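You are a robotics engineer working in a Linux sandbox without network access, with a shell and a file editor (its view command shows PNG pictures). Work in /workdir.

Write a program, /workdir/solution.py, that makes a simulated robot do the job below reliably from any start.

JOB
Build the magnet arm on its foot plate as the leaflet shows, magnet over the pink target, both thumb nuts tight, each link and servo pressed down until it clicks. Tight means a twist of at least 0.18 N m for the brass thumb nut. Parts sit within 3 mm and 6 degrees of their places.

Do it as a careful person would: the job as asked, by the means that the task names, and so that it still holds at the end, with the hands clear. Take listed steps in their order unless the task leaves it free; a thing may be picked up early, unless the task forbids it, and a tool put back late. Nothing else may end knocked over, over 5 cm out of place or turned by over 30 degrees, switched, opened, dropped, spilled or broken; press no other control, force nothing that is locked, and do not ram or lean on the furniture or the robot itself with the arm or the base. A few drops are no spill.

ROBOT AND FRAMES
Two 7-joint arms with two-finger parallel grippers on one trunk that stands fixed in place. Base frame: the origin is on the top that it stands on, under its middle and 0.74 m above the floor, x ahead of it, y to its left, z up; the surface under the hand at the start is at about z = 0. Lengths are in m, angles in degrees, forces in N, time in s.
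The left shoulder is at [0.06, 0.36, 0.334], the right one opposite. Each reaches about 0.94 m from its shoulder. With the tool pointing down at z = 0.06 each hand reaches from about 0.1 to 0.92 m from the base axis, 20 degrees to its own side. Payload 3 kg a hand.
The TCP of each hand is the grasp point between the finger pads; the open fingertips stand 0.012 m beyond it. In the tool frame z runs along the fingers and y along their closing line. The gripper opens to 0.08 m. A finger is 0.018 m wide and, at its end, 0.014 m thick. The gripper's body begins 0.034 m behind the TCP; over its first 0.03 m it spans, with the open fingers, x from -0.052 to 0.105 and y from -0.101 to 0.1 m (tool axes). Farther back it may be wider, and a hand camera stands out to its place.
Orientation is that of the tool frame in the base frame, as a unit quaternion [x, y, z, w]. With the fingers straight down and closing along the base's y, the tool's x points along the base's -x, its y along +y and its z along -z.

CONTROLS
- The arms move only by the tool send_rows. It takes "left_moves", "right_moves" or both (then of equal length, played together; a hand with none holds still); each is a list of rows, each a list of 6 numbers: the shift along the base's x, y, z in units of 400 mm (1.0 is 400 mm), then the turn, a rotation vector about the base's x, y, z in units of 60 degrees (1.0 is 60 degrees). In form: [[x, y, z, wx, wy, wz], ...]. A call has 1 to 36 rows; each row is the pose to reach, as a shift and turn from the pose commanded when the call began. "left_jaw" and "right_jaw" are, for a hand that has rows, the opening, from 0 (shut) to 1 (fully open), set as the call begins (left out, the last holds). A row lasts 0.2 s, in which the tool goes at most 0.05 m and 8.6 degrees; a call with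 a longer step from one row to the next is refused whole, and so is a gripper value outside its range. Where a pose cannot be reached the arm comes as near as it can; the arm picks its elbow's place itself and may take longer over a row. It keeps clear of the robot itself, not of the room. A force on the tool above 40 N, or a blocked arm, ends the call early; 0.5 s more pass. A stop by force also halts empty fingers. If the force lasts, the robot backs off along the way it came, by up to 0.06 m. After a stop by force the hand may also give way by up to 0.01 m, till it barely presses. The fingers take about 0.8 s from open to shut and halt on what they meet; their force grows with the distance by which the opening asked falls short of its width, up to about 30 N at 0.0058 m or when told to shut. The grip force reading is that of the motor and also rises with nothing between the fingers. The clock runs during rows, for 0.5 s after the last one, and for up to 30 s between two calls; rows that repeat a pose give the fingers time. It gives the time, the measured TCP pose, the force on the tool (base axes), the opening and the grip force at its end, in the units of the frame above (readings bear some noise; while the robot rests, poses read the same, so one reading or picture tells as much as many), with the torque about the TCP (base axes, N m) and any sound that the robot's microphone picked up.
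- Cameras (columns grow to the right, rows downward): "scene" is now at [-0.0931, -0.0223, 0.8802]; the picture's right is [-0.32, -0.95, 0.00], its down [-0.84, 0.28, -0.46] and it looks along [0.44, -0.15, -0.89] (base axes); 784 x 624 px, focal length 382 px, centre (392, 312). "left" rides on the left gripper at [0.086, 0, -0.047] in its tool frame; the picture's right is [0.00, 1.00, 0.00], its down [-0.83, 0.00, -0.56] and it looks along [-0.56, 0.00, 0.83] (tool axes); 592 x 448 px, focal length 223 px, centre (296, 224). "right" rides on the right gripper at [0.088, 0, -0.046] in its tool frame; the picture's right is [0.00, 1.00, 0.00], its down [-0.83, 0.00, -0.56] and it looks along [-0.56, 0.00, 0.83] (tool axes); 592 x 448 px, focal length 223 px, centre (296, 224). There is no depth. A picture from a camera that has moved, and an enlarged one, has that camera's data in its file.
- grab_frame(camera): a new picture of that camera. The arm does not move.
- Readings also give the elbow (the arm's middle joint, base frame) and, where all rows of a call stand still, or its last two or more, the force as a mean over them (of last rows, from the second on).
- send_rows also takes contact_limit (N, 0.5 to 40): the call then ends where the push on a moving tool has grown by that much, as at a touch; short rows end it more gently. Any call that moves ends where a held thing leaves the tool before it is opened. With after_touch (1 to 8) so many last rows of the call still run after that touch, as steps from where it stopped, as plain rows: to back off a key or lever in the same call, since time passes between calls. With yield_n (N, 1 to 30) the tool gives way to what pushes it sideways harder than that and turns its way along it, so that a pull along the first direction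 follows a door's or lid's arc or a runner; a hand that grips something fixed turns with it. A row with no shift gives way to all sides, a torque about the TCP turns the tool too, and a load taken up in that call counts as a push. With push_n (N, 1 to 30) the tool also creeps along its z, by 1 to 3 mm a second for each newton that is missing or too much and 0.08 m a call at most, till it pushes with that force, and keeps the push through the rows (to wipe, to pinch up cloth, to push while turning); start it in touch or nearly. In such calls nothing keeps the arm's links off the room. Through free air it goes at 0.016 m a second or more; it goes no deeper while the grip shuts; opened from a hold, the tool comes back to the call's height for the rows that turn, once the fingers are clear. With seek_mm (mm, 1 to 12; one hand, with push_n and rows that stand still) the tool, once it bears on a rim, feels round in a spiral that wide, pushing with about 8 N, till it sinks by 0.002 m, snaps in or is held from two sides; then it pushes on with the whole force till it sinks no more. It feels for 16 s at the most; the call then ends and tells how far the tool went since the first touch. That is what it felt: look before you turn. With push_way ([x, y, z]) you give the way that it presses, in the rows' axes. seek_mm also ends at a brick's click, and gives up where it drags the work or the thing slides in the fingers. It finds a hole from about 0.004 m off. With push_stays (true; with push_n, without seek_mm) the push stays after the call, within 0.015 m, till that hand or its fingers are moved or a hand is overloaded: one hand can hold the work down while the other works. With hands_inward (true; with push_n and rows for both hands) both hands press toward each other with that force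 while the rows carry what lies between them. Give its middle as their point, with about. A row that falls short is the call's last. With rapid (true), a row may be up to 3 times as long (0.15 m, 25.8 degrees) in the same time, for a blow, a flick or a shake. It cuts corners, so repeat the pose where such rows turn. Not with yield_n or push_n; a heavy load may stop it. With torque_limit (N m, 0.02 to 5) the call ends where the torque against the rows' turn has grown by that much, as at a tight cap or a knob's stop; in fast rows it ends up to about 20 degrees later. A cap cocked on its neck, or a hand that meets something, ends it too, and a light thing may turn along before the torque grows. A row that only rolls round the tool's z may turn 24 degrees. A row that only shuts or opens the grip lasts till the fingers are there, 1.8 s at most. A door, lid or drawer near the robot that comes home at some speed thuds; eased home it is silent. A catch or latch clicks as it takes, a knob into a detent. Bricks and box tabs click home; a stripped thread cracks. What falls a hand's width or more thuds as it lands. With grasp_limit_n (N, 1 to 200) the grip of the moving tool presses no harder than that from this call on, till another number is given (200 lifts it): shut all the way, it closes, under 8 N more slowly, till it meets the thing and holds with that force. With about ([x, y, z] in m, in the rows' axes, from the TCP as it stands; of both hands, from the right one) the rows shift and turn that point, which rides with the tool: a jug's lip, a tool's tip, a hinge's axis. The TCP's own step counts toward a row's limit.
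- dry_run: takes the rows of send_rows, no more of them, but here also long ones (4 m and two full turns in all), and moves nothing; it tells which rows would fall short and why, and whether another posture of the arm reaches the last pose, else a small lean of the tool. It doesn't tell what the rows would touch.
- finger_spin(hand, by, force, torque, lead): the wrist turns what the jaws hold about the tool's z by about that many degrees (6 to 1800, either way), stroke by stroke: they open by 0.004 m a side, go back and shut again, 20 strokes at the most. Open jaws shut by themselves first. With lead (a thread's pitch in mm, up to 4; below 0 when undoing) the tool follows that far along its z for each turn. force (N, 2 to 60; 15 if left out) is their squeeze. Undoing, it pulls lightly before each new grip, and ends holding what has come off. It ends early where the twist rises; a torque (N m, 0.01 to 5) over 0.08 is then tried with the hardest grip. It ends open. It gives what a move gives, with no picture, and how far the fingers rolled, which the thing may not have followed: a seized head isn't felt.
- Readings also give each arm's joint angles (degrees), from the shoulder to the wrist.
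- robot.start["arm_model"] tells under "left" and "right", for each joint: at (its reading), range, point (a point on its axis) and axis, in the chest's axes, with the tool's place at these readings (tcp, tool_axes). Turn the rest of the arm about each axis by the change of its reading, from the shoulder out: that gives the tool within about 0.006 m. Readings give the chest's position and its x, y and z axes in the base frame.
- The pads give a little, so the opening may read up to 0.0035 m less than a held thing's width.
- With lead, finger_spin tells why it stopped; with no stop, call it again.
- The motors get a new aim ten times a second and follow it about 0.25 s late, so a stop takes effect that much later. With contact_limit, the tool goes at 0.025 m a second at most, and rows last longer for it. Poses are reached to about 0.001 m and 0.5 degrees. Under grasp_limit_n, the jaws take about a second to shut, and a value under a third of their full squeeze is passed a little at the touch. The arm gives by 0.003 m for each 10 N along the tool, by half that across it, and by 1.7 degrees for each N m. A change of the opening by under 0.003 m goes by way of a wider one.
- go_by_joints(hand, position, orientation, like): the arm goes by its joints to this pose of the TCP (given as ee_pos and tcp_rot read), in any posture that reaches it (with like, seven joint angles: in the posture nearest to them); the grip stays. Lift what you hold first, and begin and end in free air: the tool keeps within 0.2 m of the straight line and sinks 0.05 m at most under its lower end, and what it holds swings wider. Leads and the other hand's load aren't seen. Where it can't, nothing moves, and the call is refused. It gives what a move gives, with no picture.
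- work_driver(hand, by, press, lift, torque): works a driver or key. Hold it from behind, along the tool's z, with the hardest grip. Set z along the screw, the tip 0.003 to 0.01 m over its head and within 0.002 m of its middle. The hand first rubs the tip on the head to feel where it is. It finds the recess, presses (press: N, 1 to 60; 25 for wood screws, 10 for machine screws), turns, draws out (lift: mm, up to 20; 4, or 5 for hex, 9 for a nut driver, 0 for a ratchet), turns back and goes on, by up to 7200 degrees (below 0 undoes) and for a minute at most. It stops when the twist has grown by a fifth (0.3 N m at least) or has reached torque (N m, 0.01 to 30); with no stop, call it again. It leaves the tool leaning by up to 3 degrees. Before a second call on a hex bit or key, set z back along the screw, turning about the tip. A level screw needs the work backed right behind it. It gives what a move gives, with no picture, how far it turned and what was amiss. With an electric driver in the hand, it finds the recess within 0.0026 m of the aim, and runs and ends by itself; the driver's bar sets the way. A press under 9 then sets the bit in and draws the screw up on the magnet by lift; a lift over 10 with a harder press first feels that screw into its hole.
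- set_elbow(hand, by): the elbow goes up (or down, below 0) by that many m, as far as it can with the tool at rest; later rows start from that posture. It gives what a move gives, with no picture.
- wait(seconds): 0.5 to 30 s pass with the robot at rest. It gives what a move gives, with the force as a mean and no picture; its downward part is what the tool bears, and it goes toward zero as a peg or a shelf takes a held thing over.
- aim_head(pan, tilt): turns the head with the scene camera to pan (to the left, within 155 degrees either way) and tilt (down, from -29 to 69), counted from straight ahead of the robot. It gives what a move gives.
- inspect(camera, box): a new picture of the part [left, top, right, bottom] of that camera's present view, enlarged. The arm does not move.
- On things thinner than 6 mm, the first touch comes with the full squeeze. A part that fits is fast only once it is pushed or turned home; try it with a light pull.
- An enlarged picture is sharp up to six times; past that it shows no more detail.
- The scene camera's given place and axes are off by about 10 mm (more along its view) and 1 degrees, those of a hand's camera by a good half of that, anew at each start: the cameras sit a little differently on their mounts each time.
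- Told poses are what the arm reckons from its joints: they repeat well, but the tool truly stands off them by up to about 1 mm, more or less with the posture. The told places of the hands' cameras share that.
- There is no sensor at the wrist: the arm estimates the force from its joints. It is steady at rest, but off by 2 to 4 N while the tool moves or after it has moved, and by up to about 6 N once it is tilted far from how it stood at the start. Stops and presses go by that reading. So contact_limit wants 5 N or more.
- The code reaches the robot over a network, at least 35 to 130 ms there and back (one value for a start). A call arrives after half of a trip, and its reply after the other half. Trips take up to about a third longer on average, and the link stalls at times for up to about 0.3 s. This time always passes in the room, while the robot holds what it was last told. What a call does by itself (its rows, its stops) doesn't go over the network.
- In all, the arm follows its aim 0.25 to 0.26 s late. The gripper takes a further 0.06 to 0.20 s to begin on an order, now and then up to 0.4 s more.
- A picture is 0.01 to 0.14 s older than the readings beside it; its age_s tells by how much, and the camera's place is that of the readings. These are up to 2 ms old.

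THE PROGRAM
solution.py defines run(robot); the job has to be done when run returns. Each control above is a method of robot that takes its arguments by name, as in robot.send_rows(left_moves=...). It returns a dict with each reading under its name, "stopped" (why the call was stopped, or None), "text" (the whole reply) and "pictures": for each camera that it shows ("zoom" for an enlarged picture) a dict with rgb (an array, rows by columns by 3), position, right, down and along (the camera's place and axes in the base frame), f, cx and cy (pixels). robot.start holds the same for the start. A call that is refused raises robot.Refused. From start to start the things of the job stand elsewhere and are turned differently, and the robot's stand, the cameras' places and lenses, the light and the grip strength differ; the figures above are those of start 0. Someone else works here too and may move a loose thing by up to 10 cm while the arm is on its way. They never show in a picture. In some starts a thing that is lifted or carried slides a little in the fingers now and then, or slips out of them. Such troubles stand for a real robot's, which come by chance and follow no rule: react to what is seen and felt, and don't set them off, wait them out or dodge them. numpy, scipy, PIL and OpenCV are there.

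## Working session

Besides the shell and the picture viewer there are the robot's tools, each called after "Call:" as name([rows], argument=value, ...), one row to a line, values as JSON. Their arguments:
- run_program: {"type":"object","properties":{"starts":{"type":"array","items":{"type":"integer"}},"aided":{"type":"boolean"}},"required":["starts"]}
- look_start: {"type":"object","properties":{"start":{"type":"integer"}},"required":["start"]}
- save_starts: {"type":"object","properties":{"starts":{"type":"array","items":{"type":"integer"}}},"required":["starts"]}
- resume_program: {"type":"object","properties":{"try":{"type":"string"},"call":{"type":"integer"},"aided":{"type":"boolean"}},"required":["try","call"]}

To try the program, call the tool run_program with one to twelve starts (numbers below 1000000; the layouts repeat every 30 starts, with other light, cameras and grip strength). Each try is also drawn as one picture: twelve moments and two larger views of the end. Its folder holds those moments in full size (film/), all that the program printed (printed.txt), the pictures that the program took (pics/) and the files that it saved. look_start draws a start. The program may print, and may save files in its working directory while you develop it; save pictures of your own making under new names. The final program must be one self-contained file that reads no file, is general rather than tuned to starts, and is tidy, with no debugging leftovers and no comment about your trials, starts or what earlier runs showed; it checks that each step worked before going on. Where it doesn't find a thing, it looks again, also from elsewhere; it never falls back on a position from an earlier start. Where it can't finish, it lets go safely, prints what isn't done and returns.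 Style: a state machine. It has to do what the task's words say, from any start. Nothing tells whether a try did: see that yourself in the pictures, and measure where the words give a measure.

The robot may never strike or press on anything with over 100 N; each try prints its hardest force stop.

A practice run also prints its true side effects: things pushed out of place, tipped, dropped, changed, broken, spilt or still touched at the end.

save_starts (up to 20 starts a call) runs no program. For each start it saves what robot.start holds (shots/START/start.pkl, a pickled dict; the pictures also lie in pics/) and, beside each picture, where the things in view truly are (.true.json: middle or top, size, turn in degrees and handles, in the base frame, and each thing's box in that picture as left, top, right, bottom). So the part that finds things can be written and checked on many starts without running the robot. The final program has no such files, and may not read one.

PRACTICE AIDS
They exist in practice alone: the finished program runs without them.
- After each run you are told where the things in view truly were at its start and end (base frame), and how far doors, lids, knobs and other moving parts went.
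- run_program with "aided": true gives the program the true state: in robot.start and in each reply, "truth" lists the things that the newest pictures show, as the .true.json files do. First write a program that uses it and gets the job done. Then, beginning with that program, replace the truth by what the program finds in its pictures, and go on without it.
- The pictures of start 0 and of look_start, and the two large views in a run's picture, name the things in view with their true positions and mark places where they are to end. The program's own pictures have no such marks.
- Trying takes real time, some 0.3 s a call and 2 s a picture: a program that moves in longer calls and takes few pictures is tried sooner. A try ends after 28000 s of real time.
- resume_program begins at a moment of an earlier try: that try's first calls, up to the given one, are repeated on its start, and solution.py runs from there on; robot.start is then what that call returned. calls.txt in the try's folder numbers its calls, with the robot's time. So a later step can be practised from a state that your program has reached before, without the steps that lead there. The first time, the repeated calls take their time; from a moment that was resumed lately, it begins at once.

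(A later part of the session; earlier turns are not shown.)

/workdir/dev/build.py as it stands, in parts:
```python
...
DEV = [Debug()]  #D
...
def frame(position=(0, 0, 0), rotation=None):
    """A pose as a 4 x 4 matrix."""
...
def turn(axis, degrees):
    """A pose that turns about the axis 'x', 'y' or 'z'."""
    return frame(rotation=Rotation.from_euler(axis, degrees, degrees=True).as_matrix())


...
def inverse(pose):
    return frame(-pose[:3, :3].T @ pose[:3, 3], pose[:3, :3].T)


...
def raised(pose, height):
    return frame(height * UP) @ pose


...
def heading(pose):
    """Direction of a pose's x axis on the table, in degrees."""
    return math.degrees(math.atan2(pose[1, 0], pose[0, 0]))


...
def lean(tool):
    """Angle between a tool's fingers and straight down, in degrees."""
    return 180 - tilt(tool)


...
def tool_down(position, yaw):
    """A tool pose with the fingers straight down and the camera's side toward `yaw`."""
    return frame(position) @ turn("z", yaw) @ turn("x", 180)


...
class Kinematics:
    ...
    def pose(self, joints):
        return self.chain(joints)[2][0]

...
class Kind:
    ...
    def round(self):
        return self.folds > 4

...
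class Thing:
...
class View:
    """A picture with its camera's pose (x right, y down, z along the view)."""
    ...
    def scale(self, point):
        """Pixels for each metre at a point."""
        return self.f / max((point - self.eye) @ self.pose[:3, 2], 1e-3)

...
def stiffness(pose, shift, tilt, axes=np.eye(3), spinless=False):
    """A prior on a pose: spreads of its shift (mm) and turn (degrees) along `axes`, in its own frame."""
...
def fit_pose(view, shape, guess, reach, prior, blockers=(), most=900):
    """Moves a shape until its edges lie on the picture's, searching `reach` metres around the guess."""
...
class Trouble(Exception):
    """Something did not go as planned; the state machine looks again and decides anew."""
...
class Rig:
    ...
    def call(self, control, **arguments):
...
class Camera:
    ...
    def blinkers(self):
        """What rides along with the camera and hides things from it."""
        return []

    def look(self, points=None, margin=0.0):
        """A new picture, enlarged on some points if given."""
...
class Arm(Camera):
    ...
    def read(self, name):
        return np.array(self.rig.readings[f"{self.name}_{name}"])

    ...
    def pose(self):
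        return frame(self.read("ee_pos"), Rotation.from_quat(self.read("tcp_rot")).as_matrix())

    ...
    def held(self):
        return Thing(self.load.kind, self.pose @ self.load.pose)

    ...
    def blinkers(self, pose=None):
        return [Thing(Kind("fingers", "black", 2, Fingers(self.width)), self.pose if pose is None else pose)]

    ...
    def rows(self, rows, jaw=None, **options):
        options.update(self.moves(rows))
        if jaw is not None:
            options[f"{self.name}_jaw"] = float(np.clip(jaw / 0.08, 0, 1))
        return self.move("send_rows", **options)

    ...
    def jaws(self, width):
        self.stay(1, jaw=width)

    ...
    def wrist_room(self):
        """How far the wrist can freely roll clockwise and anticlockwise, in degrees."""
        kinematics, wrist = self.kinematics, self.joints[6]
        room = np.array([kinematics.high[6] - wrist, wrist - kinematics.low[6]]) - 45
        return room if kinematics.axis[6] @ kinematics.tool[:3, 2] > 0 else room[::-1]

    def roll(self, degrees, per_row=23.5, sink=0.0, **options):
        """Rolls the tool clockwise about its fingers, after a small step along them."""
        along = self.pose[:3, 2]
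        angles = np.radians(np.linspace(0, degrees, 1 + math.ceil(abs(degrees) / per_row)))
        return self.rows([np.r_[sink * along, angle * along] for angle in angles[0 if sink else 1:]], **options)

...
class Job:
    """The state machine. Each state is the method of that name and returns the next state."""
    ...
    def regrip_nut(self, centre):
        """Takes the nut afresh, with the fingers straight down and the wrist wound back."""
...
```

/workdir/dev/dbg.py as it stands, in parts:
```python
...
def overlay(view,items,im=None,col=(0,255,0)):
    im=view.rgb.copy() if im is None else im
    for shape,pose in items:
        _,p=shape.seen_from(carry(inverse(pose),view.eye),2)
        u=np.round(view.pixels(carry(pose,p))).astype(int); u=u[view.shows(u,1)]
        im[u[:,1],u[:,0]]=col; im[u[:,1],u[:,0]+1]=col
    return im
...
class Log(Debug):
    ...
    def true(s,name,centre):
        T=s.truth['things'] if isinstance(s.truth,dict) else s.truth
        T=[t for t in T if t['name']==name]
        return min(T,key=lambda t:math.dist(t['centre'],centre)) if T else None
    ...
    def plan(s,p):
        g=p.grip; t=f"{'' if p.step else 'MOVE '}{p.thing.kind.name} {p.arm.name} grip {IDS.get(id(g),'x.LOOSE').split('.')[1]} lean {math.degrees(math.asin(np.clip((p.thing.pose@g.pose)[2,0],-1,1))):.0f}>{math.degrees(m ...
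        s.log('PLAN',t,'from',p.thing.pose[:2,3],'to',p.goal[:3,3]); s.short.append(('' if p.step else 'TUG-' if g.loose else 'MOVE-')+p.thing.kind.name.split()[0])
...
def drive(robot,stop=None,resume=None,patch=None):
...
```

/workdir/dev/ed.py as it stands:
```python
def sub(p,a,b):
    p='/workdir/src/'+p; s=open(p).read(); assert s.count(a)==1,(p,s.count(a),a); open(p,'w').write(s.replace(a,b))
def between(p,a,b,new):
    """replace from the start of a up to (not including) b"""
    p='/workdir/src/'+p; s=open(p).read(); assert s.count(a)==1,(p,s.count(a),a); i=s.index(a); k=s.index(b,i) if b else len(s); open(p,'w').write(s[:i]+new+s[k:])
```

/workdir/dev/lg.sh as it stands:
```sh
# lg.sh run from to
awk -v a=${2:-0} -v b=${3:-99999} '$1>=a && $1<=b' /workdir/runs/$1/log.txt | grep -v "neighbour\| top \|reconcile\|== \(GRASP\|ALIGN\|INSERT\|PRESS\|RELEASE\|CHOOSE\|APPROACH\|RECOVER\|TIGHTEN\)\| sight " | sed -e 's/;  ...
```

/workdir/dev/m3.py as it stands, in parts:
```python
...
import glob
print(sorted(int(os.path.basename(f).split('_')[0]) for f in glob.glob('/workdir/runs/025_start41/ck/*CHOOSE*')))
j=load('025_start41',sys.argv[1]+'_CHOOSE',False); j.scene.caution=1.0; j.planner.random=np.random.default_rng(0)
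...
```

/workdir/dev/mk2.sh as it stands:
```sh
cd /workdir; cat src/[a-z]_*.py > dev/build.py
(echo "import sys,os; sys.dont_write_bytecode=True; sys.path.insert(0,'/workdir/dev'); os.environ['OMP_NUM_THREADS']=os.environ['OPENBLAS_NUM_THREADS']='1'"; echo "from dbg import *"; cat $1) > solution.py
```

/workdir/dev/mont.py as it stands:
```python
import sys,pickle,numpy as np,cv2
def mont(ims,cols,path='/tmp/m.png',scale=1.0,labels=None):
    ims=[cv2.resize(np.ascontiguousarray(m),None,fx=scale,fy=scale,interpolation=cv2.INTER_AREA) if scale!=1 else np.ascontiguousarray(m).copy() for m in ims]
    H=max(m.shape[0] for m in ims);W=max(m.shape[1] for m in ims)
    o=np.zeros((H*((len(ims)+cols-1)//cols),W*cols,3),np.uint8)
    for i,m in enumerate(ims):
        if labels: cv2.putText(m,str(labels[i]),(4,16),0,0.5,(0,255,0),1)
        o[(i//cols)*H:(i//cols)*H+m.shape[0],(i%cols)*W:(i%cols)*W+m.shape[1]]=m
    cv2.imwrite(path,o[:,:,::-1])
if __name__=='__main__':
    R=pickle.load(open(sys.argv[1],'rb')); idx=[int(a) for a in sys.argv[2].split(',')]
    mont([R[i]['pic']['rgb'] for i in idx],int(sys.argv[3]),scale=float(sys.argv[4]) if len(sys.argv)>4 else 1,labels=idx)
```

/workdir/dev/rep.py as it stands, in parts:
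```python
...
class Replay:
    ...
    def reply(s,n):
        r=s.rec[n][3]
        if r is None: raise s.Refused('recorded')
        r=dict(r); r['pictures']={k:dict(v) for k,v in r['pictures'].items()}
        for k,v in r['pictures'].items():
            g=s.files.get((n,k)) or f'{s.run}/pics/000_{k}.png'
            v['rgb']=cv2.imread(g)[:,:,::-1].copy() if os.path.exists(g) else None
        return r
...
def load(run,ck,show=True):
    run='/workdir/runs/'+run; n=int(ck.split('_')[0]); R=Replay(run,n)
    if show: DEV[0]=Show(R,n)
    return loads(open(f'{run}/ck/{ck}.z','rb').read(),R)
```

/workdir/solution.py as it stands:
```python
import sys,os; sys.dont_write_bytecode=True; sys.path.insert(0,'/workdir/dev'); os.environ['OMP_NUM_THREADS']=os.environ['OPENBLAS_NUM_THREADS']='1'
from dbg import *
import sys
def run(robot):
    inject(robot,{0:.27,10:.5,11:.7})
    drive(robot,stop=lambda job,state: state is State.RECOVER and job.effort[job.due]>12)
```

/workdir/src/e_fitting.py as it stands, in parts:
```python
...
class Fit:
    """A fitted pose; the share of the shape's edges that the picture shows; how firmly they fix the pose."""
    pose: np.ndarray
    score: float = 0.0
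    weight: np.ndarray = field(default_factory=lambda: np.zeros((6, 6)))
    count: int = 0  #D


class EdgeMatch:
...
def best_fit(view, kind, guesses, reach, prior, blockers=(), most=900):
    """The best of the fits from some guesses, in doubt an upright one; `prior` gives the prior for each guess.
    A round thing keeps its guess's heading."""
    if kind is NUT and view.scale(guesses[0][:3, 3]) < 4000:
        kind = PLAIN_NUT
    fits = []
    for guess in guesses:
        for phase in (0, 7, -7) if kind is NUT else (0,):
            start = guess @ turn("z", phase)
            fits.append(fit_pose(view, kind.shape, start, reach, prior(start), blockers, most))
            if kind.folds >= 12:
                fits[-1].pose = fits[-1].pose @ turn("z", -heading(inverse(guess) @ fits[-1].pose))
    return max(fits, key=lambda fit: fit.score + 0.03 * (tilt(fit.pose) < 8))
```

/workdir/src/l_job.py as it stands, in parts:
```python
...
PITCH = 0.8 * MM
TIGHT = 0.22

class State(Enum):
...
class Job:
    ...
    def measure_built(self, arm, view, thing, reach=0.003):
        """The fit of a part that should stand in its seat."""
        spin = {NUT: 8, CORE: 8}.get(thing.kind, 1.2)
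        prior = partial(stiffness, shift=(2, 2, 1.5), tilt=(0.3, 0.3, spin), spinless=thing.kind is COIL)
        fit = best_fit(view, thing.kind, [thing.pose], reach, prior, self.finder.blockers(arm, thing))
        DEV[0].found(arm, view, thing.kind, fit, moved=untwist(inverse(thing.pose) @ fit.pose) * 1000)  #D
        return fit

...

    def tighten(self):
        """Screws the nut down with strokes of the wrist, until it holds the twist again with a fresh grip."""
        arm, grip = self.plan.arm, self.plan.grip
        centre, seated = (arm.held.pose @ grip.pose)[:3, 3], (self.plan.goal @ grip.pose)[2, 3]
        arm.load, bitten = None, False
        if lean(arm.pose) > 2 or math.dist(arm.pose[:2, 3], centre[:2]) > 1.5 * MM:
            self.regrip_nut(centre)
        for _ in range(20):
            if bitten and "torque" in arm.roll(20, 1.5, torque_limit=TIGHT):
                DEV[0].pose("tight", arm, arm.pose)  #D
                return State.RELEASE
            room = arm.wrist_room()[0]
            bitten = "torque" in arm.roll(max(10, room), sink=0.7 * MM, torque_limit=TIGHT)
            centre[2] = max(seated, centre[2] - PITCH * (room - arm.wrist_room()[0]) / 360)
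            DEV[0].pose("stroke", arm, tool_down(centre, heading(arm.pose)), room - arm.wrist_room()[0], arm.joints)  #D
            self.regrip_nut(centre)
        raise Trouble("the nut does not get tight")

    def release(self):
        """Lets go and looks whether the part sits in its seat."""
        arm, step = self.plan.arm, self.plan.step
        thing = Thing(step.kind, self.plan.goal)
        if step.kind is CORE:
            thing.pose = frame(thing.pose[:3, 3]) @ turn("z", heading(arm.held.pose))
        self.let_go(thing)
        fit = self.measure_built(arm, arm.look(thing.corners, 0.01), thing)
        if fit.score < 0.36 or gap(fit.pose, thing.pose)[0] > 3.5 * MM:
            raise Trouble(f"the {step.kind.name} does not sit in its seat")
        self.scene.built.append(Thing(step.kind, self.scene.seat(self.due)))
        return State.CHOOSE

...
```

```bash
cd /workdir/dev; cat > n2.py <<'EOF'
import pickle,sys
f=open('/workdir/runs/026_start62/rec.pkl','rb'); rec={}
try:
    while True: r=pickle.load(f); rec[r[0]]=r
except EOFError: pass
print(rec[276][3]['text'][:1500]); T=rec[279][3]['truth']; T=T['things'] if isinstance(T,dict) else T
print([t for t in T if 'nut' in t['name']]); print(rec[279][3].keys())
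EOF
python n2.py; ls ../runs/026_start62
```

```text
clock: 414.3
left_ee_pos: [0.3185, 0.3603, 0.7477]
left_tcp_rot: [0.0, 1.0, 0.001, -0.001]
left_ft_force: [0.1, -1.5, -0.1]
left_wrist_torque: [-0.06, -0.12, -0.17]
left_grip_width: 0.0429
left_gripper_force: 0.1
left_joint angles: [0.3, -28.5, -0.1, 80.0, -0.2, 128.6, 0.0]
left_elbow: [-0.0182, 0.361, 0.651]
right_ee_pos: [0.3554, -0.0125, 0.0699]
right_tcp_rot: [0.976, 0.216, 0.001, 0.003]
right_ft_force: [-4.5, 2.4, 0.7]
right_wrist_torque: [-0.22, -0.52, 0.21]
right_grip_width: 0.0246
right_gripper_force: 34.5
right_joint angles: [19.6, 18.6, 26.1, 144.2, -24.2, 20.7, -137.8]
right_elbow: [0.209, -0.2689, 0.6099]
right joints allow a turn about the tool's z of: [320.0, -100.0]
chest position: [-0.0, 0.0, 0.3339]
chest axes: [[1.0, 0.0, 0.0], [0.0, 1.0, 0.0], [0.0, 0.0, 1.0]]
head pan, tilt: [0.0, 61.9]
stopped in row 9 (right hand): the torque grew by the amount asked; the commanded pose is now the measured one
[{'name': 'brass thumb nut', 'centre': [0.354, -0.013, 0.059], 'size': [0.026, 0.026, 0.016], 'yaw': -74.0, 'tilt': 0, 'foot_top_z': [0.051, 0.067]}, {'name': 'brass thumb nut', 'centre': [0.354, 0.073, 0.057], 'size': [0.026, 0.026, 0.016], 'yaw': -131.0, 'tilt': 0, 'foot_top_z': [0.049, 0.065]}]
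dict_keys(['stopped', 'text', '5.98 times; it has an f, cx and cy of its own', 'truth', 'pictures'])
calls.txt
ck
film
film.png
log.txt
ov
pics
printed.txt
rec.pkl
solution.py
```

```bash
cd /workdir; cat > dev/x3.py <<'EOF'
import sys
def experiment(job):
    arm,grip=job.plan.arm,job.plan.grip; c=arm.pose[:3,3].copy(); seated=(job.plan.goal@grip.pose)[2,3]
    def yaw():
        arm.look(job.plan.goal[:3,3][None],.02); t=DEV[0].true('brass thumb nut',job.plan.goal[:3,3]); return t['yaw'],t['centre'][2]
    tz=lambda: arm.read('wrist_torque')[2]
    for k in range(4):
        job.regrip_nut(c); a=tz(); s=arm.roll(170,sink=.0007,torque_limit=.45); c[2]=max(seated,c[2]-.0004); print('stroke',a,tz(),s[:20],yaw())
    for rep in range(3):
        job.regrip_nut(c); out=[]; h=heading(arm.pose); out.append(f'{tz()}')
        for k in range(18):
            s=arm.roll(8,4); y=yaw(); heard=[l for l in arm.rig.readings['text'].splitlines() if 'heard' in l]
            out.append(f"{(h-heading(arm.pose))%360:.0f}:{y[0]:.0f}/{tz()}"+s[:15]+''.join(heard))
        print(' '.join(out),arm.read('gripper_force'),yaw())
    raise SystemExit
def run(robot):
    Job.release=experiment
    drive(robot,resume='/workdir/runs/026_start62/ck/276_RELEASE.z')
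EOF
sh dev/mk2.sh dev/x3.py
```

```text
(no output)
```

Call:
resume_program(try="026_start62", call=276, aided=true)

```text
start 62: the program ran to its end; ended at 519 s after 147 calls; force stops 0; side effects: arm nut is still touched; picture: runs/027_start62/film.png
truly, at the start (base frame, m): base servo middle [0.361, 0.178, 0.024], turned 109.0 degrees; red magnet coil middle [0.229, 0.292, 0.027], turned 76.0 degrees; steel magnet core middle [0.334, -0.369, 0.047], turned 101.0 degrees; brass thumb nut middle [0.263, 0.046, 0.008], turned 85.0 degrees; brass thumb nut middle [0.166, 0.04, 0.008], turned -12.0 degrees; grey turntable middle [0.33, 0.287, 0.011], turned 115.0 degrees; shoulder servo middle [0.239, 0.219, 0.026], turned -46.0 degrees; red link middle [0.249, -0.02, 0.055], turned 25.0 degrees; elbow servo middle [0.19, -0.303, 0.021], turned -114.0 degrees; yellow link middle [0.434, -0.079, 0.018], turned -82.0 degrees; blue magnet bracket middle [0.305, -0.211, 0.006], turned -8.0 degrees; magnet arm leaflet middle [0.61, -0.048, 0.133], turned -91.0 degrees; drilled wood block middle [0.334, -0.369, 0.025], turned -79.0 degrees
truly, at the end (base frame, m): base servo middle [0.354, 0.03, 0.037], turned 90.0 degrees; red magnet coil middle [0.229, 0.292, 0.027], turned 76.0 degrees; steel magnet core middle [0.334, -0.369, 0.047], turned 101.0 degrees; brass thumb nut middle [0.354, -0.013, 0.057], turned 109.0 degrees; brass thumb nut middle [0.354, 0.073, 0.057], turned -131.0 degrees; grey turntable middle [0.33, 0.287, 0.011], turned 115.0 degrees; shoulder servo middle [0.239, 0.219, 0.026], turned -46.0 degrees; red link middle [0.479, -0.43, 0.055], turned -125.0 degrees; elbow servo middle [0.19, -0.303, 0.021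], turned -114.0 degrees; yellow link middle [0.434, -0.079, 0.018], turned -82.0 degrees; blue magnet bracket middle [0.305, -0.211, 0.006], turned -8.0 degrees; magnet arm leaflet middle [0.61, -0.048, 0.133], turned -91.0 degrees; drilled wood block middle [0.334, -0.369, 0.025], turned -79.0 degrees
stroke 0.1 0.22  (115.0, 0.059)
stroke 0.2 0.1  (-60.0, 0.058)
stroke 0.06 0.13  (130.0, 0.058)
stroke 0.09 0.09  (-34.0, 0.057)
0.05 8:-42/-0.18 16:-50/0.1 24:-58/0.11 32:-66/0.06 40:-74/0.09 48:-82/0.01 56:-90/0.14 64:-99/0.23 72:-106/0.25 80:-115/0.03 88:-123/0.17 96:-131/0.13 104:-139/0.09 112:-147/0.06 120:-155/0.09 128:-163/0.3 136:-172/0.09 144:179/-0.05 35.0 (179.0, 0.057)
0.31 8:171/0.06 16:163/0.13 24:154/0.02 32:146/0.17 40:138/0.1 48:130/0.1 56:123/0.23 64:119/0.4 72:119/0.17 80:119/0.12 87:116/0.47 95:113/0.26 104:112/0.29 112:112/0.13 120:112/0.43 127:112/0.51 136:112/0.34 144:112/0.01 35.4 (112.0, 0.057)
0.26 8:111/0.42 16:111/0.42 24:111/0.1 31:111/0.39 40:111/0.45 48:111/0.43 56:111/0.19 64:110/0.36 72:110/0.24 80:110/0.12 88:110/-0.03 96:110/0.36 104:109/0.31 112:109/0.21 120:109/0.25 127:109/0.57 136:109/0.27 144:109/0.16 35.2 (109.0, 0.057)
 | built 2 t 518 calls 423 cpu 9 mem 136
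```

```bash
cd /workdir; cat > dev/x3.py <<'EOF'
import sys
def experiment(job):
    arm,grip=job.plan.arm,job.plan.grip; c=arm.pose[:3,3].copy(); seated=(job.plan.goal@grip.pose)[2,3]
    def yaw():
        arm.look(job.plan.goal[:3,3][None],.02); t=DEV[0].true('brass thumb nut',job.plan.goal[:3,3]); return t['yaw'],t['centre'][2]
    tz=lambda: arm.read('wrist_torque')[2]
    for k in range(5):
        job.regrip_nut(c); s=arm.roll(170 if k<4 else 140,sink=.0007); c[2]=max(seated,c[2]-.0004)
    print(yaw()); job.regrip_nut(c); arm.jaws(.03); arm.roll(120)
    for tq in (.05,.1,.14,.18,.18,.22,.26,.3,.4,.6):
        t0=arm.rig.readings['clock']; r=arm.rig.call('finger_spin',hand=arm.name,by=150,force=15 if tq<.3 else 60,torque=tq,lead=.8)
        print(tq,r['stopped'],[l for l in r['text'].splitlines() if 'rolled' in l or 'heard' in l],yaw(),round(r['clock']-t0),fmt((arm.pose[:3,3]-c)*1000))
    for k in range(4):
        job.regrip_nut(c); arm.roll(170,23.5 if k<2 else 6); print('slip',yaw(),tz(),[l for l in arm.rig.readings['text'].splitlines() if 'heard' in l])
    raise SystemExit
def run(robot):
    Job.release=experiment
    drive(robot,resume='/workdir/runs/026_start62/ck/276_RELEASE.z')
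EOF
sh dev/mk2.sh dev/x3.py
```

```text
(no output)
```

Call:
resume_program(try="026_start62", call=276, aided=true)

```text
start 62: the program ran to its end; ended at 715 s after 76 calls; force stops 0; side effects: arm nut is still touched; picture: runs/028_start62/film.png
truly, at the start (base frame, m): base servo middle [0.361, 0.178, 0.024], turned 109.0 degrees; red magnet coil middle [0.229, 0.292, 0.027], turned 76.0 degrees; steel magnet core middle [0.334, -0.369, 0.047], turned 101.0 degrees; brass thumb nut middle [0.263, 0.046, 0.008], turned 85.0 degrees; brass thumb nut middle [0.166, 0.04, 0.008], turned -12.0 degrees; grey turntable middle [0.33, 0.287, 0.011], turned 115.0 degrees; shoulder servo middle [0.239, 0.219, 0.026], turned -46.0 degrees; red link middle [0.249, -0.02, 0.055], turned 25.0 degrees; elbow servo middle [0.19, -0.303, 0.021], turned -114.0 degrees; yellow link middle [0.434, -0.079, 0.018], turned -82.0 degrees; blue magnet bracket middle [0.305, -0.211, 0.006], turned -8.0 degrees; magnet arm leaflet middle [0.61, -0.048, 0.133], turned -91.0 degrees; drilled wood block middle [0.334, -0.369, 0.025], turned -79.0 degrees
truly, at the end (base frame, m): base servo middle [0.354, 0.03, 0.037], turned 90.0 degrees; red magnet coil middle [0.229, 0.292, 0.027], turned 76.0 degrees; steel magnet core middle [0.334, -0.369, 0.047], turned 101.0 degrees; brass thumb nut middle [0.354, -0.013, 0.057], turned 106.0 degrees; brass thumb nut middle [0.354, 0.073, 0.057], turned -131.0 degrees; grey turntable middle [0.33, 0.287, 0.011], turned 115.0 degrees; shoulder servo middle [0.239, 0.219, 0.026], turned -46.0 degrees; red link middle [0.479, -0.43, 0.055], turned -125.0 degrees; elbow servo middle [0.19, -0.303, 0.021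], turned -114.0 degrees; yellow link middle [0.434, -0.079, 0.018], turned -82.0 degrees; blue magnet bracket middle [0.305, -0.211, 0.006], turned -8.0 degrees; magnet arm leaflet middle [0.61, -0.048, 0.133], turned -91.0 degrees; drilled wood block middle [0.334, -0.369, 0.025], turned -79.0 degrees
(-174.0, 0.057)
0.05 the twist at the wrist rose to the torque asked for ['fingers rolled: 28.0'] (154.0, 0.057) 14 [-1.1,-0.5,-0.8]
0.1 the twist at the wrist rose to the torque asked for ['fingers rolled: 22.0'] (143.0, 0.057) 14 [-1.2,-0.5,-1.1]
0.14 the twist at the wrist rose to the torque asked for ['fingers rolled: 2.0'] (131.0, 0.057) 13 [-1.2,-0.4,-1.2]
0.18 None ['fingers rolled: 150.0'] (126.0, 0.057) 29 [-1.4,-2.5,-1.1]
0.18 the twist at the wrist rose to the torque asked for ['fingers rolled: 122.0'] (126.0, 0.057) 36 [-0.9,-0.6,0.1]
0.22 None ['fingers rolled: 150.0'] (125.0, 0.057) 19 [-1.1,-0.3,0.2]
0.26 None ['fingers rolled: 150.0'] (124.0, 0.057) 26 [-1.3,-0.7,0.6]
0.3 the twist at the wrist rose to the torque asked for ['fingers rolled: 2.0'] (115.0, 0.057) 13 [-1.2,-0.8,0.5]
0.4 None ['fingers rolled: 150.0'] (111.0, 0.057) 26 [-1.,-1.8,0.4]
0.6 None ['fingers rolled: 150.0'] (109.0, 0.057) 26 [-1.2,-0.3,0.1]
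slip (109.0, 0.057) 0.38 []
slip (109.0, 0.057) 0.0 []
slip (107.0, 0.057) 0.06 []
slip (106.0, 0.057) 0.01 []
 | built 2 t 715 calls 352 cpu 8 mem 137
```

```bash
cd /workdir/dev; export OMP_NUM_THREADS=1 OPENBLAS_NUM_THREADS=1; cat > n3.py <<'EOF'
from rep import *
j=load('026_start62','276_RELEASE',False); arm=j.plan.arm; R=Replay('/workdir/runs/027_start62',276); ims=[]
for n,r in sorted(R.rec.items()):
    if r[1]=='send_rows': j.rig.readings=r[3]
    if r[1]=='inspect' and n%3==0:
        rep=R.reply(n); v=View(rep['pictures']['zoom'],arm.correction); t=min([t for t in rep['truth'] if 'nut' in t['name']],key=lambda t:math.dist(t['centre'],j.plan.goal[:3,3]))
        g=frame(np.r_[arm.pose[:2,3],j.plan.goal[2,3]]); fits=[]
        for ph in (0,7,-7):
            s=g@turn('z',ph); fits.append(fit_pose(v,NUT.shape,s,.003,stiffness(s,(2,2,1.5),(.3,.3,8)),arm.blinkers()))
        f=max(fits,key=lambda f:f.score)
        print(n,t['yaw'],t['centre'][2],f"err {(heading(f.pose)-t['yaw']+10)%20-10:.1f} dz {(f.pose[2,3]-g[2,3])*1000:.1f}",[f'{(heading(x.pose)-t["yaw"]+10)%20-10:.1f}/{x.score:.2f}' for x in fits],f'{v.scale(g[:3,3])/1000:.0f}')
        if len(ims)<2: ims.append(np.hstack([v.rgb,overlay(v,[(NUT.shape,f.pose)])]))
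cv2.imwrite('/tmp/m.png',np.vstack(ims)[:,:,::-1])
EOF
python -B n3.py; python - <<'EOF'
import pickle,glob
for d in sorted(glob.glob('/workdir/runs/02[456]_*')):
    f=open(d+'/rec.pkl','rb'); m={'left':[0],'right':[0]}
    try:
        while True:
            r=pickle.load(f)[3]
            if r and 'clock' in r:
                for h in m:
                    if .02<r[h+'_grip_width']<.027: m[h].append(r[h+'_gripper_force'])
    except EOFError: pass
    print(d[-7:],max(m['left']),max(m['right']),end=' | ')
EOF
```

```text
282 115.0 0.059 err -0.3 dz 0.2 ['-0.3/0.37', '9.0/0.30', '-0.3/0.34'] 11
288 -60.0 0.058 err 0.3 dz -0.3 ['1.0/0.37', '0.3/0.38', '9.0/0.34'] 11
294 130.0 0.058 err -0.6 dz 2.1 ['-9.9/0.38', '-0.6/0.85', '-0.6/0.85'] 11
300 -34.0 0.057 err -0.7 dz 1.7 ['-0.9/0.52', '-0.7/0.87', '-0.7/0.87'] 11
306 -42.0 0.057 err -0.2 dz 1.6 ['-0.2/0.85', '1.8/0.28', '-0.2/0.85'] 11
312 -66.0 0.057 err -0.4 dz 1.5 ['-0.4/0.86', '-0.4/0.86', '-0.4/0.86'] 11
318 -90.0 0.057 err -0.6 dz 1.6 ['3.7/0.28', '-0.6/0.87', '-0.6/0.87'] 11
324 -115.0 0.057 err 0.2 dz 1.4 ['0.2/0.81', '0.2/0.81', '7.3/0.34'] 11
330 -139.0 0.057 err -0.2 dz 1.5 ['-0.2/0.83', '-0.2/0.83', '-0.2/0.83'] 11
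336 -163.0 0.057 err -0.7 dz 1.3 ['-0.7/0.81', '-0.7/0.81', '-0.7/0.81'] 11
351 154.0 0.057 err 0.0 dz 1.1 ['0.0/0.85', '0.0/0.85', '0.0/0.85'] 11
357 130.0 0.057 err 0.2 dz 1.3 ['6.7/0.34', '0.2/0.81', '0.2/0.81'] 11
363 119.0 0.057 err -0.5 dz 1.2 ['-0.5/0.84', '-5.8/0.34', '-0.5/0.84'] 11
369 113.0 0.057 err -0.5 dz 1.3 ['-0.5/0.84', '-0.5/0.84', '-0.5/0.84'] 11
375 112.0 0.057 err 0.1 dz 1.3 ['9.4/0.43', '0.1/0.80', '0.1/0.80'] 11
381 112.0 0.057 err -0.5 dz 1.4 ['-0.5/0.80', '-0.5/0.80', '-0.5/0.80'] 11
390 111.0 0.057 err 0.1 dz 1.2 ['-8.6/0.40', '0.1/0.84', '0.1/0.84'] 11
396 111.0 0.057 err -0.3 dz 1.1 ['9.9/0.52', '-0.3/0.85', '-0.3/0.85'] 11
402 110.0 0.057 err 0.3 dz 1.4 ['0.3/0.87', '0.3/0.87', '0.3/0.87'] 11
408 110.0 0.057 err -0.2 dz 1.4 ['5.6/0.24', '-0.2/0.82', '-0.2/0.82'] 11
414 109.0 0.057 err 0.1 dz 1.2 ['0.1/0.78', '0.1/0.78', '0.1/0.78'] 11
420 109.0 0.057 err -0.3 dz 1.5 ['-9.6/0.34', '-0.3/0.80', '-0.3/0.80'] 11
423 109.0 0.057 err -0.4 dz 1.3 ['-0.4/0.79', '-0.4/0.79', '-0.4/0.79'] 11
start30 29.5 29.5 | start31 0 0 | start32 36.6 0 | start35 0 0 | start36 25.5 0 | start38 0.2 23.8 | start40 31.8 31.8 | start41 22.5 22.7 | start46 0 24.8 | start31 38.6 38.7 | start32 0.1 36.6 | start35 0 41.6 | start36 25.6 25.6 | start39 27.8 0.2 | start40 31.5 31.7 | start41 22.7 0 | start46 24.8 25.1 | start60 24.6 24.6 | start61 29.5 29.1 | start62 35.5 35.7 | start63 0.3 0 | start64 40.3 40.6 | start67 42.7 42.1 | start68 0.1 25.0 | start72 26.6 26.6 | 
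```

View /tmp/m.png

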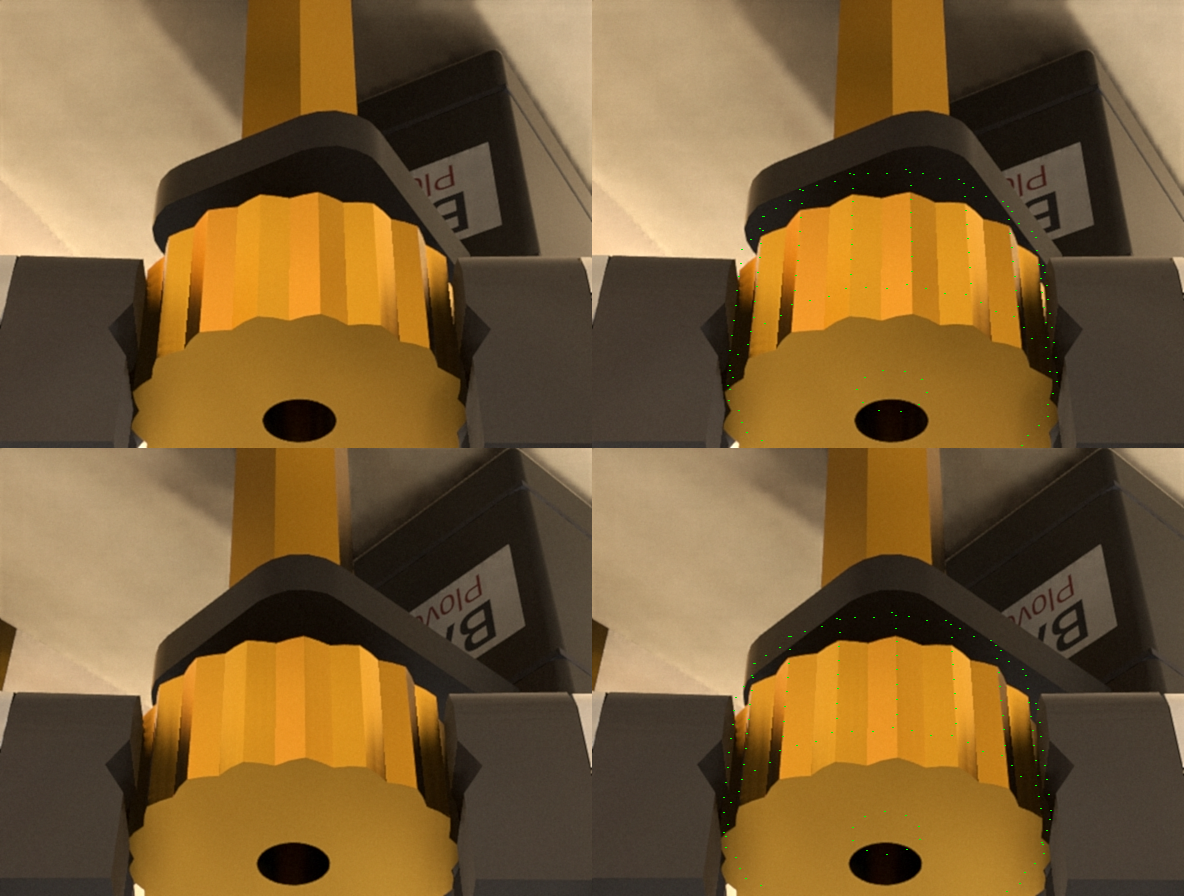

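```bash
cd /workdir; ls runs/025_start41/ck | grep RELEASE | tr '\n' ' '; cat > dev/x3.py <<'EOF'
import sys
def experiment(job):
    arm,grip=job.plan.arm,job.plan.grip; c=arm.pose[:3,3].copy()
    def yaw():
        arm.look(job.plan.goal[:3,3][None],.02); t=DEV[0].true('brass thumb nut',job.plan.goal[:3,3]); return t['yaw']
    row=lambda s: s.split('row ')[1].split()[0] if s else '-'
    print('as left',yaw(),arm.read('gripper_force'))
    for k in range(3):
        job.regrip_nut(c); arm.roll(170); print('slip',yaw())
    for L in (.15,.2,.25,.3,.35,.4,.5,.6):
        out=[];free=[]
        job.regrip_nut(c)
        for k in range(5):
            out.append(row(arm.roll(30,2.5,torque_limit=L))); arm.jaws(.032); arm.jaws(0)
        if L<.31:
            job.regrip_nut(c); arm.jaws(.034)
            for k in range(5): free.append(row(arm.roll(30,2.5,torque_limit=L)))
        print(L,'held',*out,'free',*free,yaw())
    raise SystemExit
def patch(job):
    job.scene.caution=1.0; job.plan.short=0
    for a in job.rig.arms: a.trail=[]
def run(robot):
    Job.release=experiment
    drive(robot,resume='/workdir/runs/025_start41/ck/'+[f for f in sorted(os.listdir('/workdir/runs/025_start41/ck'),key=lambda f:int(f.split('_')[0])) if 'RELEASE' in f][1],patch=patch)
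EOF
sh dev/mk2.sh dev/x3.py
```

```text
173_RELEASE.z 258_RELEASE.z 285_RELEASE.z 90_RELEASE.z 
```

Call:
resume_program(try="025_start41", call=173, aided=true)

```text
start 41: the program ran to its end; ended at 591 s after 219 calls; force stops 0; side effects: arm nut is still touched; picture: runs/029_start41/film.png
truly, at the start (base frame, m): base servo middle [0.152, 0.03, 0.024], turned 3.0 degrees; red magnet coil middle [0.31, 0.026, 0.027], turned 52.0 degrees; steel magnet core middle [0.328, -0.52, 0.047], turned 74.0 degrees; brass thumb nut middle [0.309, -0.039, 0.008], turned -55.0 degrees; brass thumb nut middle [0.26, -0.217, 0.008], turned 119.0 degrees; grey turntable middle [0.186, -0.142, 0.011], turned -17.0 degrees; shoulder servo middle [0.08, 0.124, 0.026], turned -121.0 degrees; red link middle [0.465, -0.59, 0.055], turned -76.0 degrees; elbow servo middle [0.432, -0.295, 0.021], turned -146.0 degrees; yellow link middle [0.254, -0.423, 0.018], turned 20.0 degrees; blue magnet bracket middle [0.395, -0.424, 0.006], turned -103.0 degrees; magnet arm leaflet middle [0.595, -0.221, 0.133], turned -97.0 degrees; drilled wood block middle [0.328, -0.52, 0.025], turned -106.0 degrees; gear drive leaflet middle [0.593, 0.25, 0.133], turned -90.0 degrees
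truly, at the end (base frame, m): base servo middle [0.355, -0.17, 0.037], turned -90.0 degrees; red magnet coil middle [0.31, 0.026, 0.027], turned 52.0 degrees; steel magnet core middle [0.328, -0.52, 0.047], turned 74.0 degrees; brass thumb nut middle [0.309, -0.039, 0.008], turned -55.0 degrees; brass thumb nut middle [0.354, -0.127, 0.057], turned -55.0 degrees; grey turntable middle [0.186, -0.142, 0.011], turned -17.0 degrees; shoulder servo middle [0.08, 0.124, 0.026], turned -121.0 degrees; red link middle [0.465, -0.59, 0.055], turned -76.0 degrees; elbow servo middle [0.432, -0.295, 0.021], turned -146.0 degrees; yellow link middle [0.254, -0.423, 0.018], turned 20.0 degrees; blue magnet bracket middle [0.395, -0.424, 0.006], turned -103.0 degrees; magnet arm leaflet middle [0.595, -0.221, 0.133], turned -97.0 degrees; red thumb nut middle [0.224, 0.241, 0.081], turned -90.0 degrees; black output gear middle [0.224, 0.241, 0.048], turned -90.0 degrees; drilled wood block middle [0.328, -0.52, 0.025], turned -106.0 degrees; blue bridge middle [0.224, 0.26, 0.052], turned -90.0 degrees
as left -35.0 22.0
slip -40.0
slip -43.0
slip -46.0
0.15 held 2 2 2 - 2 free - - - - - -47.0
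0.2 held 3 3 2 2 4 free - - - - - -47.0
0.25 held 4 3 2 2 3 free - - - - - -47.0
0.3 held - 5 - - - free - - - - - -49.0
0.35 held - 5 - - - free -51.0
0.4 held - - - - 7 free -53.0
0.5 held - - - - - free -54.0
0.6 held - - - - - free -55.0
 | built 1 t 591 calls 392 cpu 8 mem 137
```

```bash
cd /workdir/dev; cat > /tmp/e.py <<'EOF'
from ed import *
between('l_job.py','    def tighten','    def release','''    def knurl(self):
        """The fit of the nut on its stud, with the true turn of its knurl."""
        arm, nut = self.plan.arm, Thing(NUT, raised(self.plan.goal, MM))
        return self.measure_built(arm, arm.look(nut.corners, 0.008), nut)

    def nut_holds(self):
        """Whether the nut takes the twist that is asked for, and then stands still while the fingers slide on it.
        The twist alone is read too roughly. A nut that follows the fingers shifts its knurl by half a tooth."""
        arm, tooth = self.plan.arm, 360 / NUT.folds
        if "torque" not in arm.roll(30, 2.5, torque_limit=TIGHT):
            return False
        before = self.knurl()
        arm.roll(1.5 * tooth, 10)
        after = self.knurl()
        turned = (after.spin - before.spin + tooth / 2) % tooth - tooth / 2
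        DEV[0].log("   knurl", turned, before.score, after.score)  #D
        return min(before.score, after.score) > 0.5 and abs(turned) < 0.22 * tooth

    def tighten(self):
        """Screws the nut down with strokes of the wrist, as tight as the fingers can turn it."""
        arm, grip = self.plan.arm, self.plan.grip
        centre, seated = (arm.held.pose @ grip.pose)[:3, 3], (self.plan.goal @ grip.pose)[2, 3]
        arm.load, resists = None, False
        if lean(arm.pose) > 2 or math.dist(arm.pose[:2, 3], centre[:2]) > 1.5 * MM:
            self.regrip_nut(centre)
        for _ in range(24):
            if resists and self.nut_holds():
                arm.roll(max(10, arm.wrist_room()[0]), 12, torque_limit=4 * TIGHT)
                DEV[0].pose("tight", arm, arm.pose)  #D
                return State.RELEASE
            room = arm.wrist_room()[0]
            resists = "torque" in arm.roll(max(10, room), sink=0.7 * MM, torque_limit=TIGHT)
            centre[2] = max(seated, centre[2] - PITCH * (room - arm.wrist_room()[0]) / 360)
            DEV[0].pose("stroke", arm, tool_down(centre, heading(arm.pose)), room - arm.wrist_room()[0], arm.joints)  #D
            self.regrip_nut(centre)
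        raise Trouble("the nut does not get tight")

''')
sub('l_job.py','TIGHT = 0.22','TIGHT = 0.2')
sub('e_fitting.py','''    """A fitted pose; the share of the shape's edges that the picture shows; how firmly they fix the pose."""''','''    """A fitted pose; the share of the shape's edges that the picture shows; how firmly they fix the pose;
    and for a round thing, how far it is truly turned from that pose about its own axis."""''')
sub('e_fitting.py','''    count: int = 0  #D
''','''    count: int = 0  #D
    spin: float = 0.0
''')
sub('e_fitting.py','''                fits[-1].pose = fits[-1].pose @ turn("z", -heading(inverse(guess) @ fits[-1].pose))
''','''                fits[-1].spin = heading(inverse(guess) @ fits[-1].pose)
                fits[-1].pose = fits[-1].pose @ turn("z", -fits[-1].spin)
''')
EOF
python -B - < /tmp/e.py; sh lg.sh 026_start61 146 156 200; sh lg.sh 026_start61 240 268 200 | head -16; echo; sh lg.sh 026_start67 115 128 200; sh lg.sh 026_start67 205 212 | head -4;  echo; sh lg.sh 026_start68 484 493 200 | head; grep " top " ../runs/026_start6[178]/log.txt | awk '{split($1,a,":")} (a[1]~/61/&&a[2]>146)||(a[1]~/67/&&a[2]>115)||(a[1]~/68/&&a[2]>484)' | cut -c20-230
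```

```text
146 208s DROP swing nut [0.384,-0.174,0.062]
148 211s TROUBLE the nut slipped out of the left hand
151 215s == SEARCH 
243 356s send_rows {torque_limit: 0.22} row 3 (left hand): the torque grew by the amount asked; the commanded pose is now the measured one
243 356s tight off [0.,0.,0.] 0.0deg F [1.3,2.,0.1] T [-0.16,0.2,-0.1] w 24.6
246 359s fit left nut 0.83 n323 x9.5 tilt 0.2 err [-0.877,-0.489,0.272] yaw 13.2 moved [0.4,0.3,0.4,1.4,2.7,-0.]
246 359s PLAN MOVE nut left grip 33 lean -20>-20 tilt 0>0>0 cost 15.2 short 0.0 caution 1.0 from [0.201,-0.094] to [0.36,0.21,0.]
250 374s fit left nut 0.74 n327 x8.1 tilt 0.1 err [-1.1,-0.4,0.5] yaw -5.0
253 378s fit left nut 0.79 n335 x11.4 tilt 0.1 err [-1.2,-0.7,0.8] yaw -5.0
255 383s down off [-0.56,0.184,-0.342] 0.3deg F [1.7,-0.7,1.8] T [-0.05,0.2,0.09] w 36.6
256 384s shut off [-0.46,0.284,-0.442] 0.3deg F [1.6,-0.8,1.8] T [-0.05,0.2,0.09] w 0.0 0.026
256 384s TROUBLE the fingers did not close well on the nut
260 390s == SEARCH 
262 390s fit left nut 0.13 n235 x5.9 tilt 6.2 err [4.,-81.3,-10.7] yaw 13.1 seat 1
267 402s TROUBLE no hand can bring the nut to its seat
267 402s == SEARCH 
267 402s TROUBLE no hand can bring the nut to its seat
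267 402s == SEARCH 
267 402s TROUBLE no hand can bring the nut to its seat

116 168s TROUBLE the nut slipped out of the right hand
119 172s == SEARCH 
121 172s fit right nut 0.18 n337 x7.3 tilt 1.7 err [103.,-124.3,53.4] yaw -2.1 seat 1
126 183s PLAN nut left grip 0 lean 0>0 tilt 0>0>0 cost 6.3 short 0.0 caution 1.0 from [0.314,-0.186] to [0.354,0.074,0.049]
208 315s send_rows {torque_limit: 0.22} row 3 (left hand): the torque grew by the amount asked; the commanded pose is now the measured one
208 315s tight off [0.,0.,0.] 0.0deg F [0.7,2.,1.1] T [-0.12,-0.03,0.01] w 24.4
211 317s fit left nut 0.81 n328 x9.4 tilt 0.3 err [0.106,-0.677,-0.076] yaw -4.9 moved [0.2,-0.8,0.7,6.,-0.5,0.]
211 317s TROUBLE no hand can bring the nut to its seat

484 718s DROP hover yellow link [0.389,-0.032,0.285]
485 719s send_rows {left_jaw: 0.50625} None heard: thud
486 721s TROUBLE the yellow link slipped out of the left hand
489 725s == SEARCH 
491 725s fit left yellow link 0.35 n1232 x2.8 tilt 4.4 err [-131.6,-35.1,237.6] yaw 13.5 truetilt 128 seat 1
492 725s TROUBLE no hand can bring the yellow link to its seat
492 725s == SEARCH 
492 725s TROUBLE no hand can bring the yellow link to its seat
492 725s == SEARCH 
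492 725s TROUBLE no hand can bring the yellow link to its seat
/log.txt:153 215s  fit left brass thumb nut score 0.38 n212 px/mm 6.1 at [0.384,-0.173,0.009] 0.0 tilt 0.5 err [-0.959,-0.723,0.971] yaw 8.0 top 0.958 paint 0.591 spill 0 guesses 21
/log.txt:154 215s  fit left brass thumb nut score 0.00 n0 px/mm 4.3 at [0.55,-0.182,0.008] 0.0 tilt 0.0 err [164.7,-9.9,0.] yaw 8.0 top 0.93 paint 0.65 spill 0.26 guesses 9
/log.txt:158 223s  fit scene brass thumb nut score 0.68 n216 px/mm 2.0 at [0.385,-0.173,0.008] -0.0 tilt 0.1 err [0.2,-1.1,-0.1] yaw 8.0 top 0.978 paint 0.859 spill 0 guesses 25
/log.txt:263 390s  fit left brass thumb nut score 0.44 n216 px/mm 7.3 at [0.123,-0.092,0.01] 0.0 tilt 0.8 err [-0.2,-1.3,1.9] yaw -8.0 top 0.98 paint 0.871 spill 0 guesses 24
/log.txt:267 402s  fit scene brass thumb nut score 0.69 n184 px/mm 2.3 at [0.128,-0.093,-0.005] 0.0 tilt 15.1 err [4.8,-2.4,-13.4] yaw -8.0 top 0.905 paint 0.831 spill 0 guesses 26
/log.txt:122 172s  fit right brass thumb nut score 0.41 n218 px/mm 6.4 at [0.248,0.197,0.009] 0.0 tilt 0.5 err [-0.4,0.7,1.4] yaw -2.0 top 0.936 paint 0.776 spill 0 guesses 25
/log.txt:126 183s  fit scene brass thumb nut score 0.48 n225 px/mm 2.4 at [0.262,0.206,-0.017] -147.3 tilt 26.0 err [13.6,9.7,-25.1] yaw 0.7 top 0.98 paint 0.791 spill 0 guesses 23
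/log.txt:492 725s  fit left yellow link score 0.82 n1532 px/mm 2.6 at [0.489,0.03,0.015] -102.8 tilt 127.3 err [-1.3,0.8,0.5] yaw 0.2 truetilt 128 top 0.934 paint 0.918 spill 0 guesses 45
```

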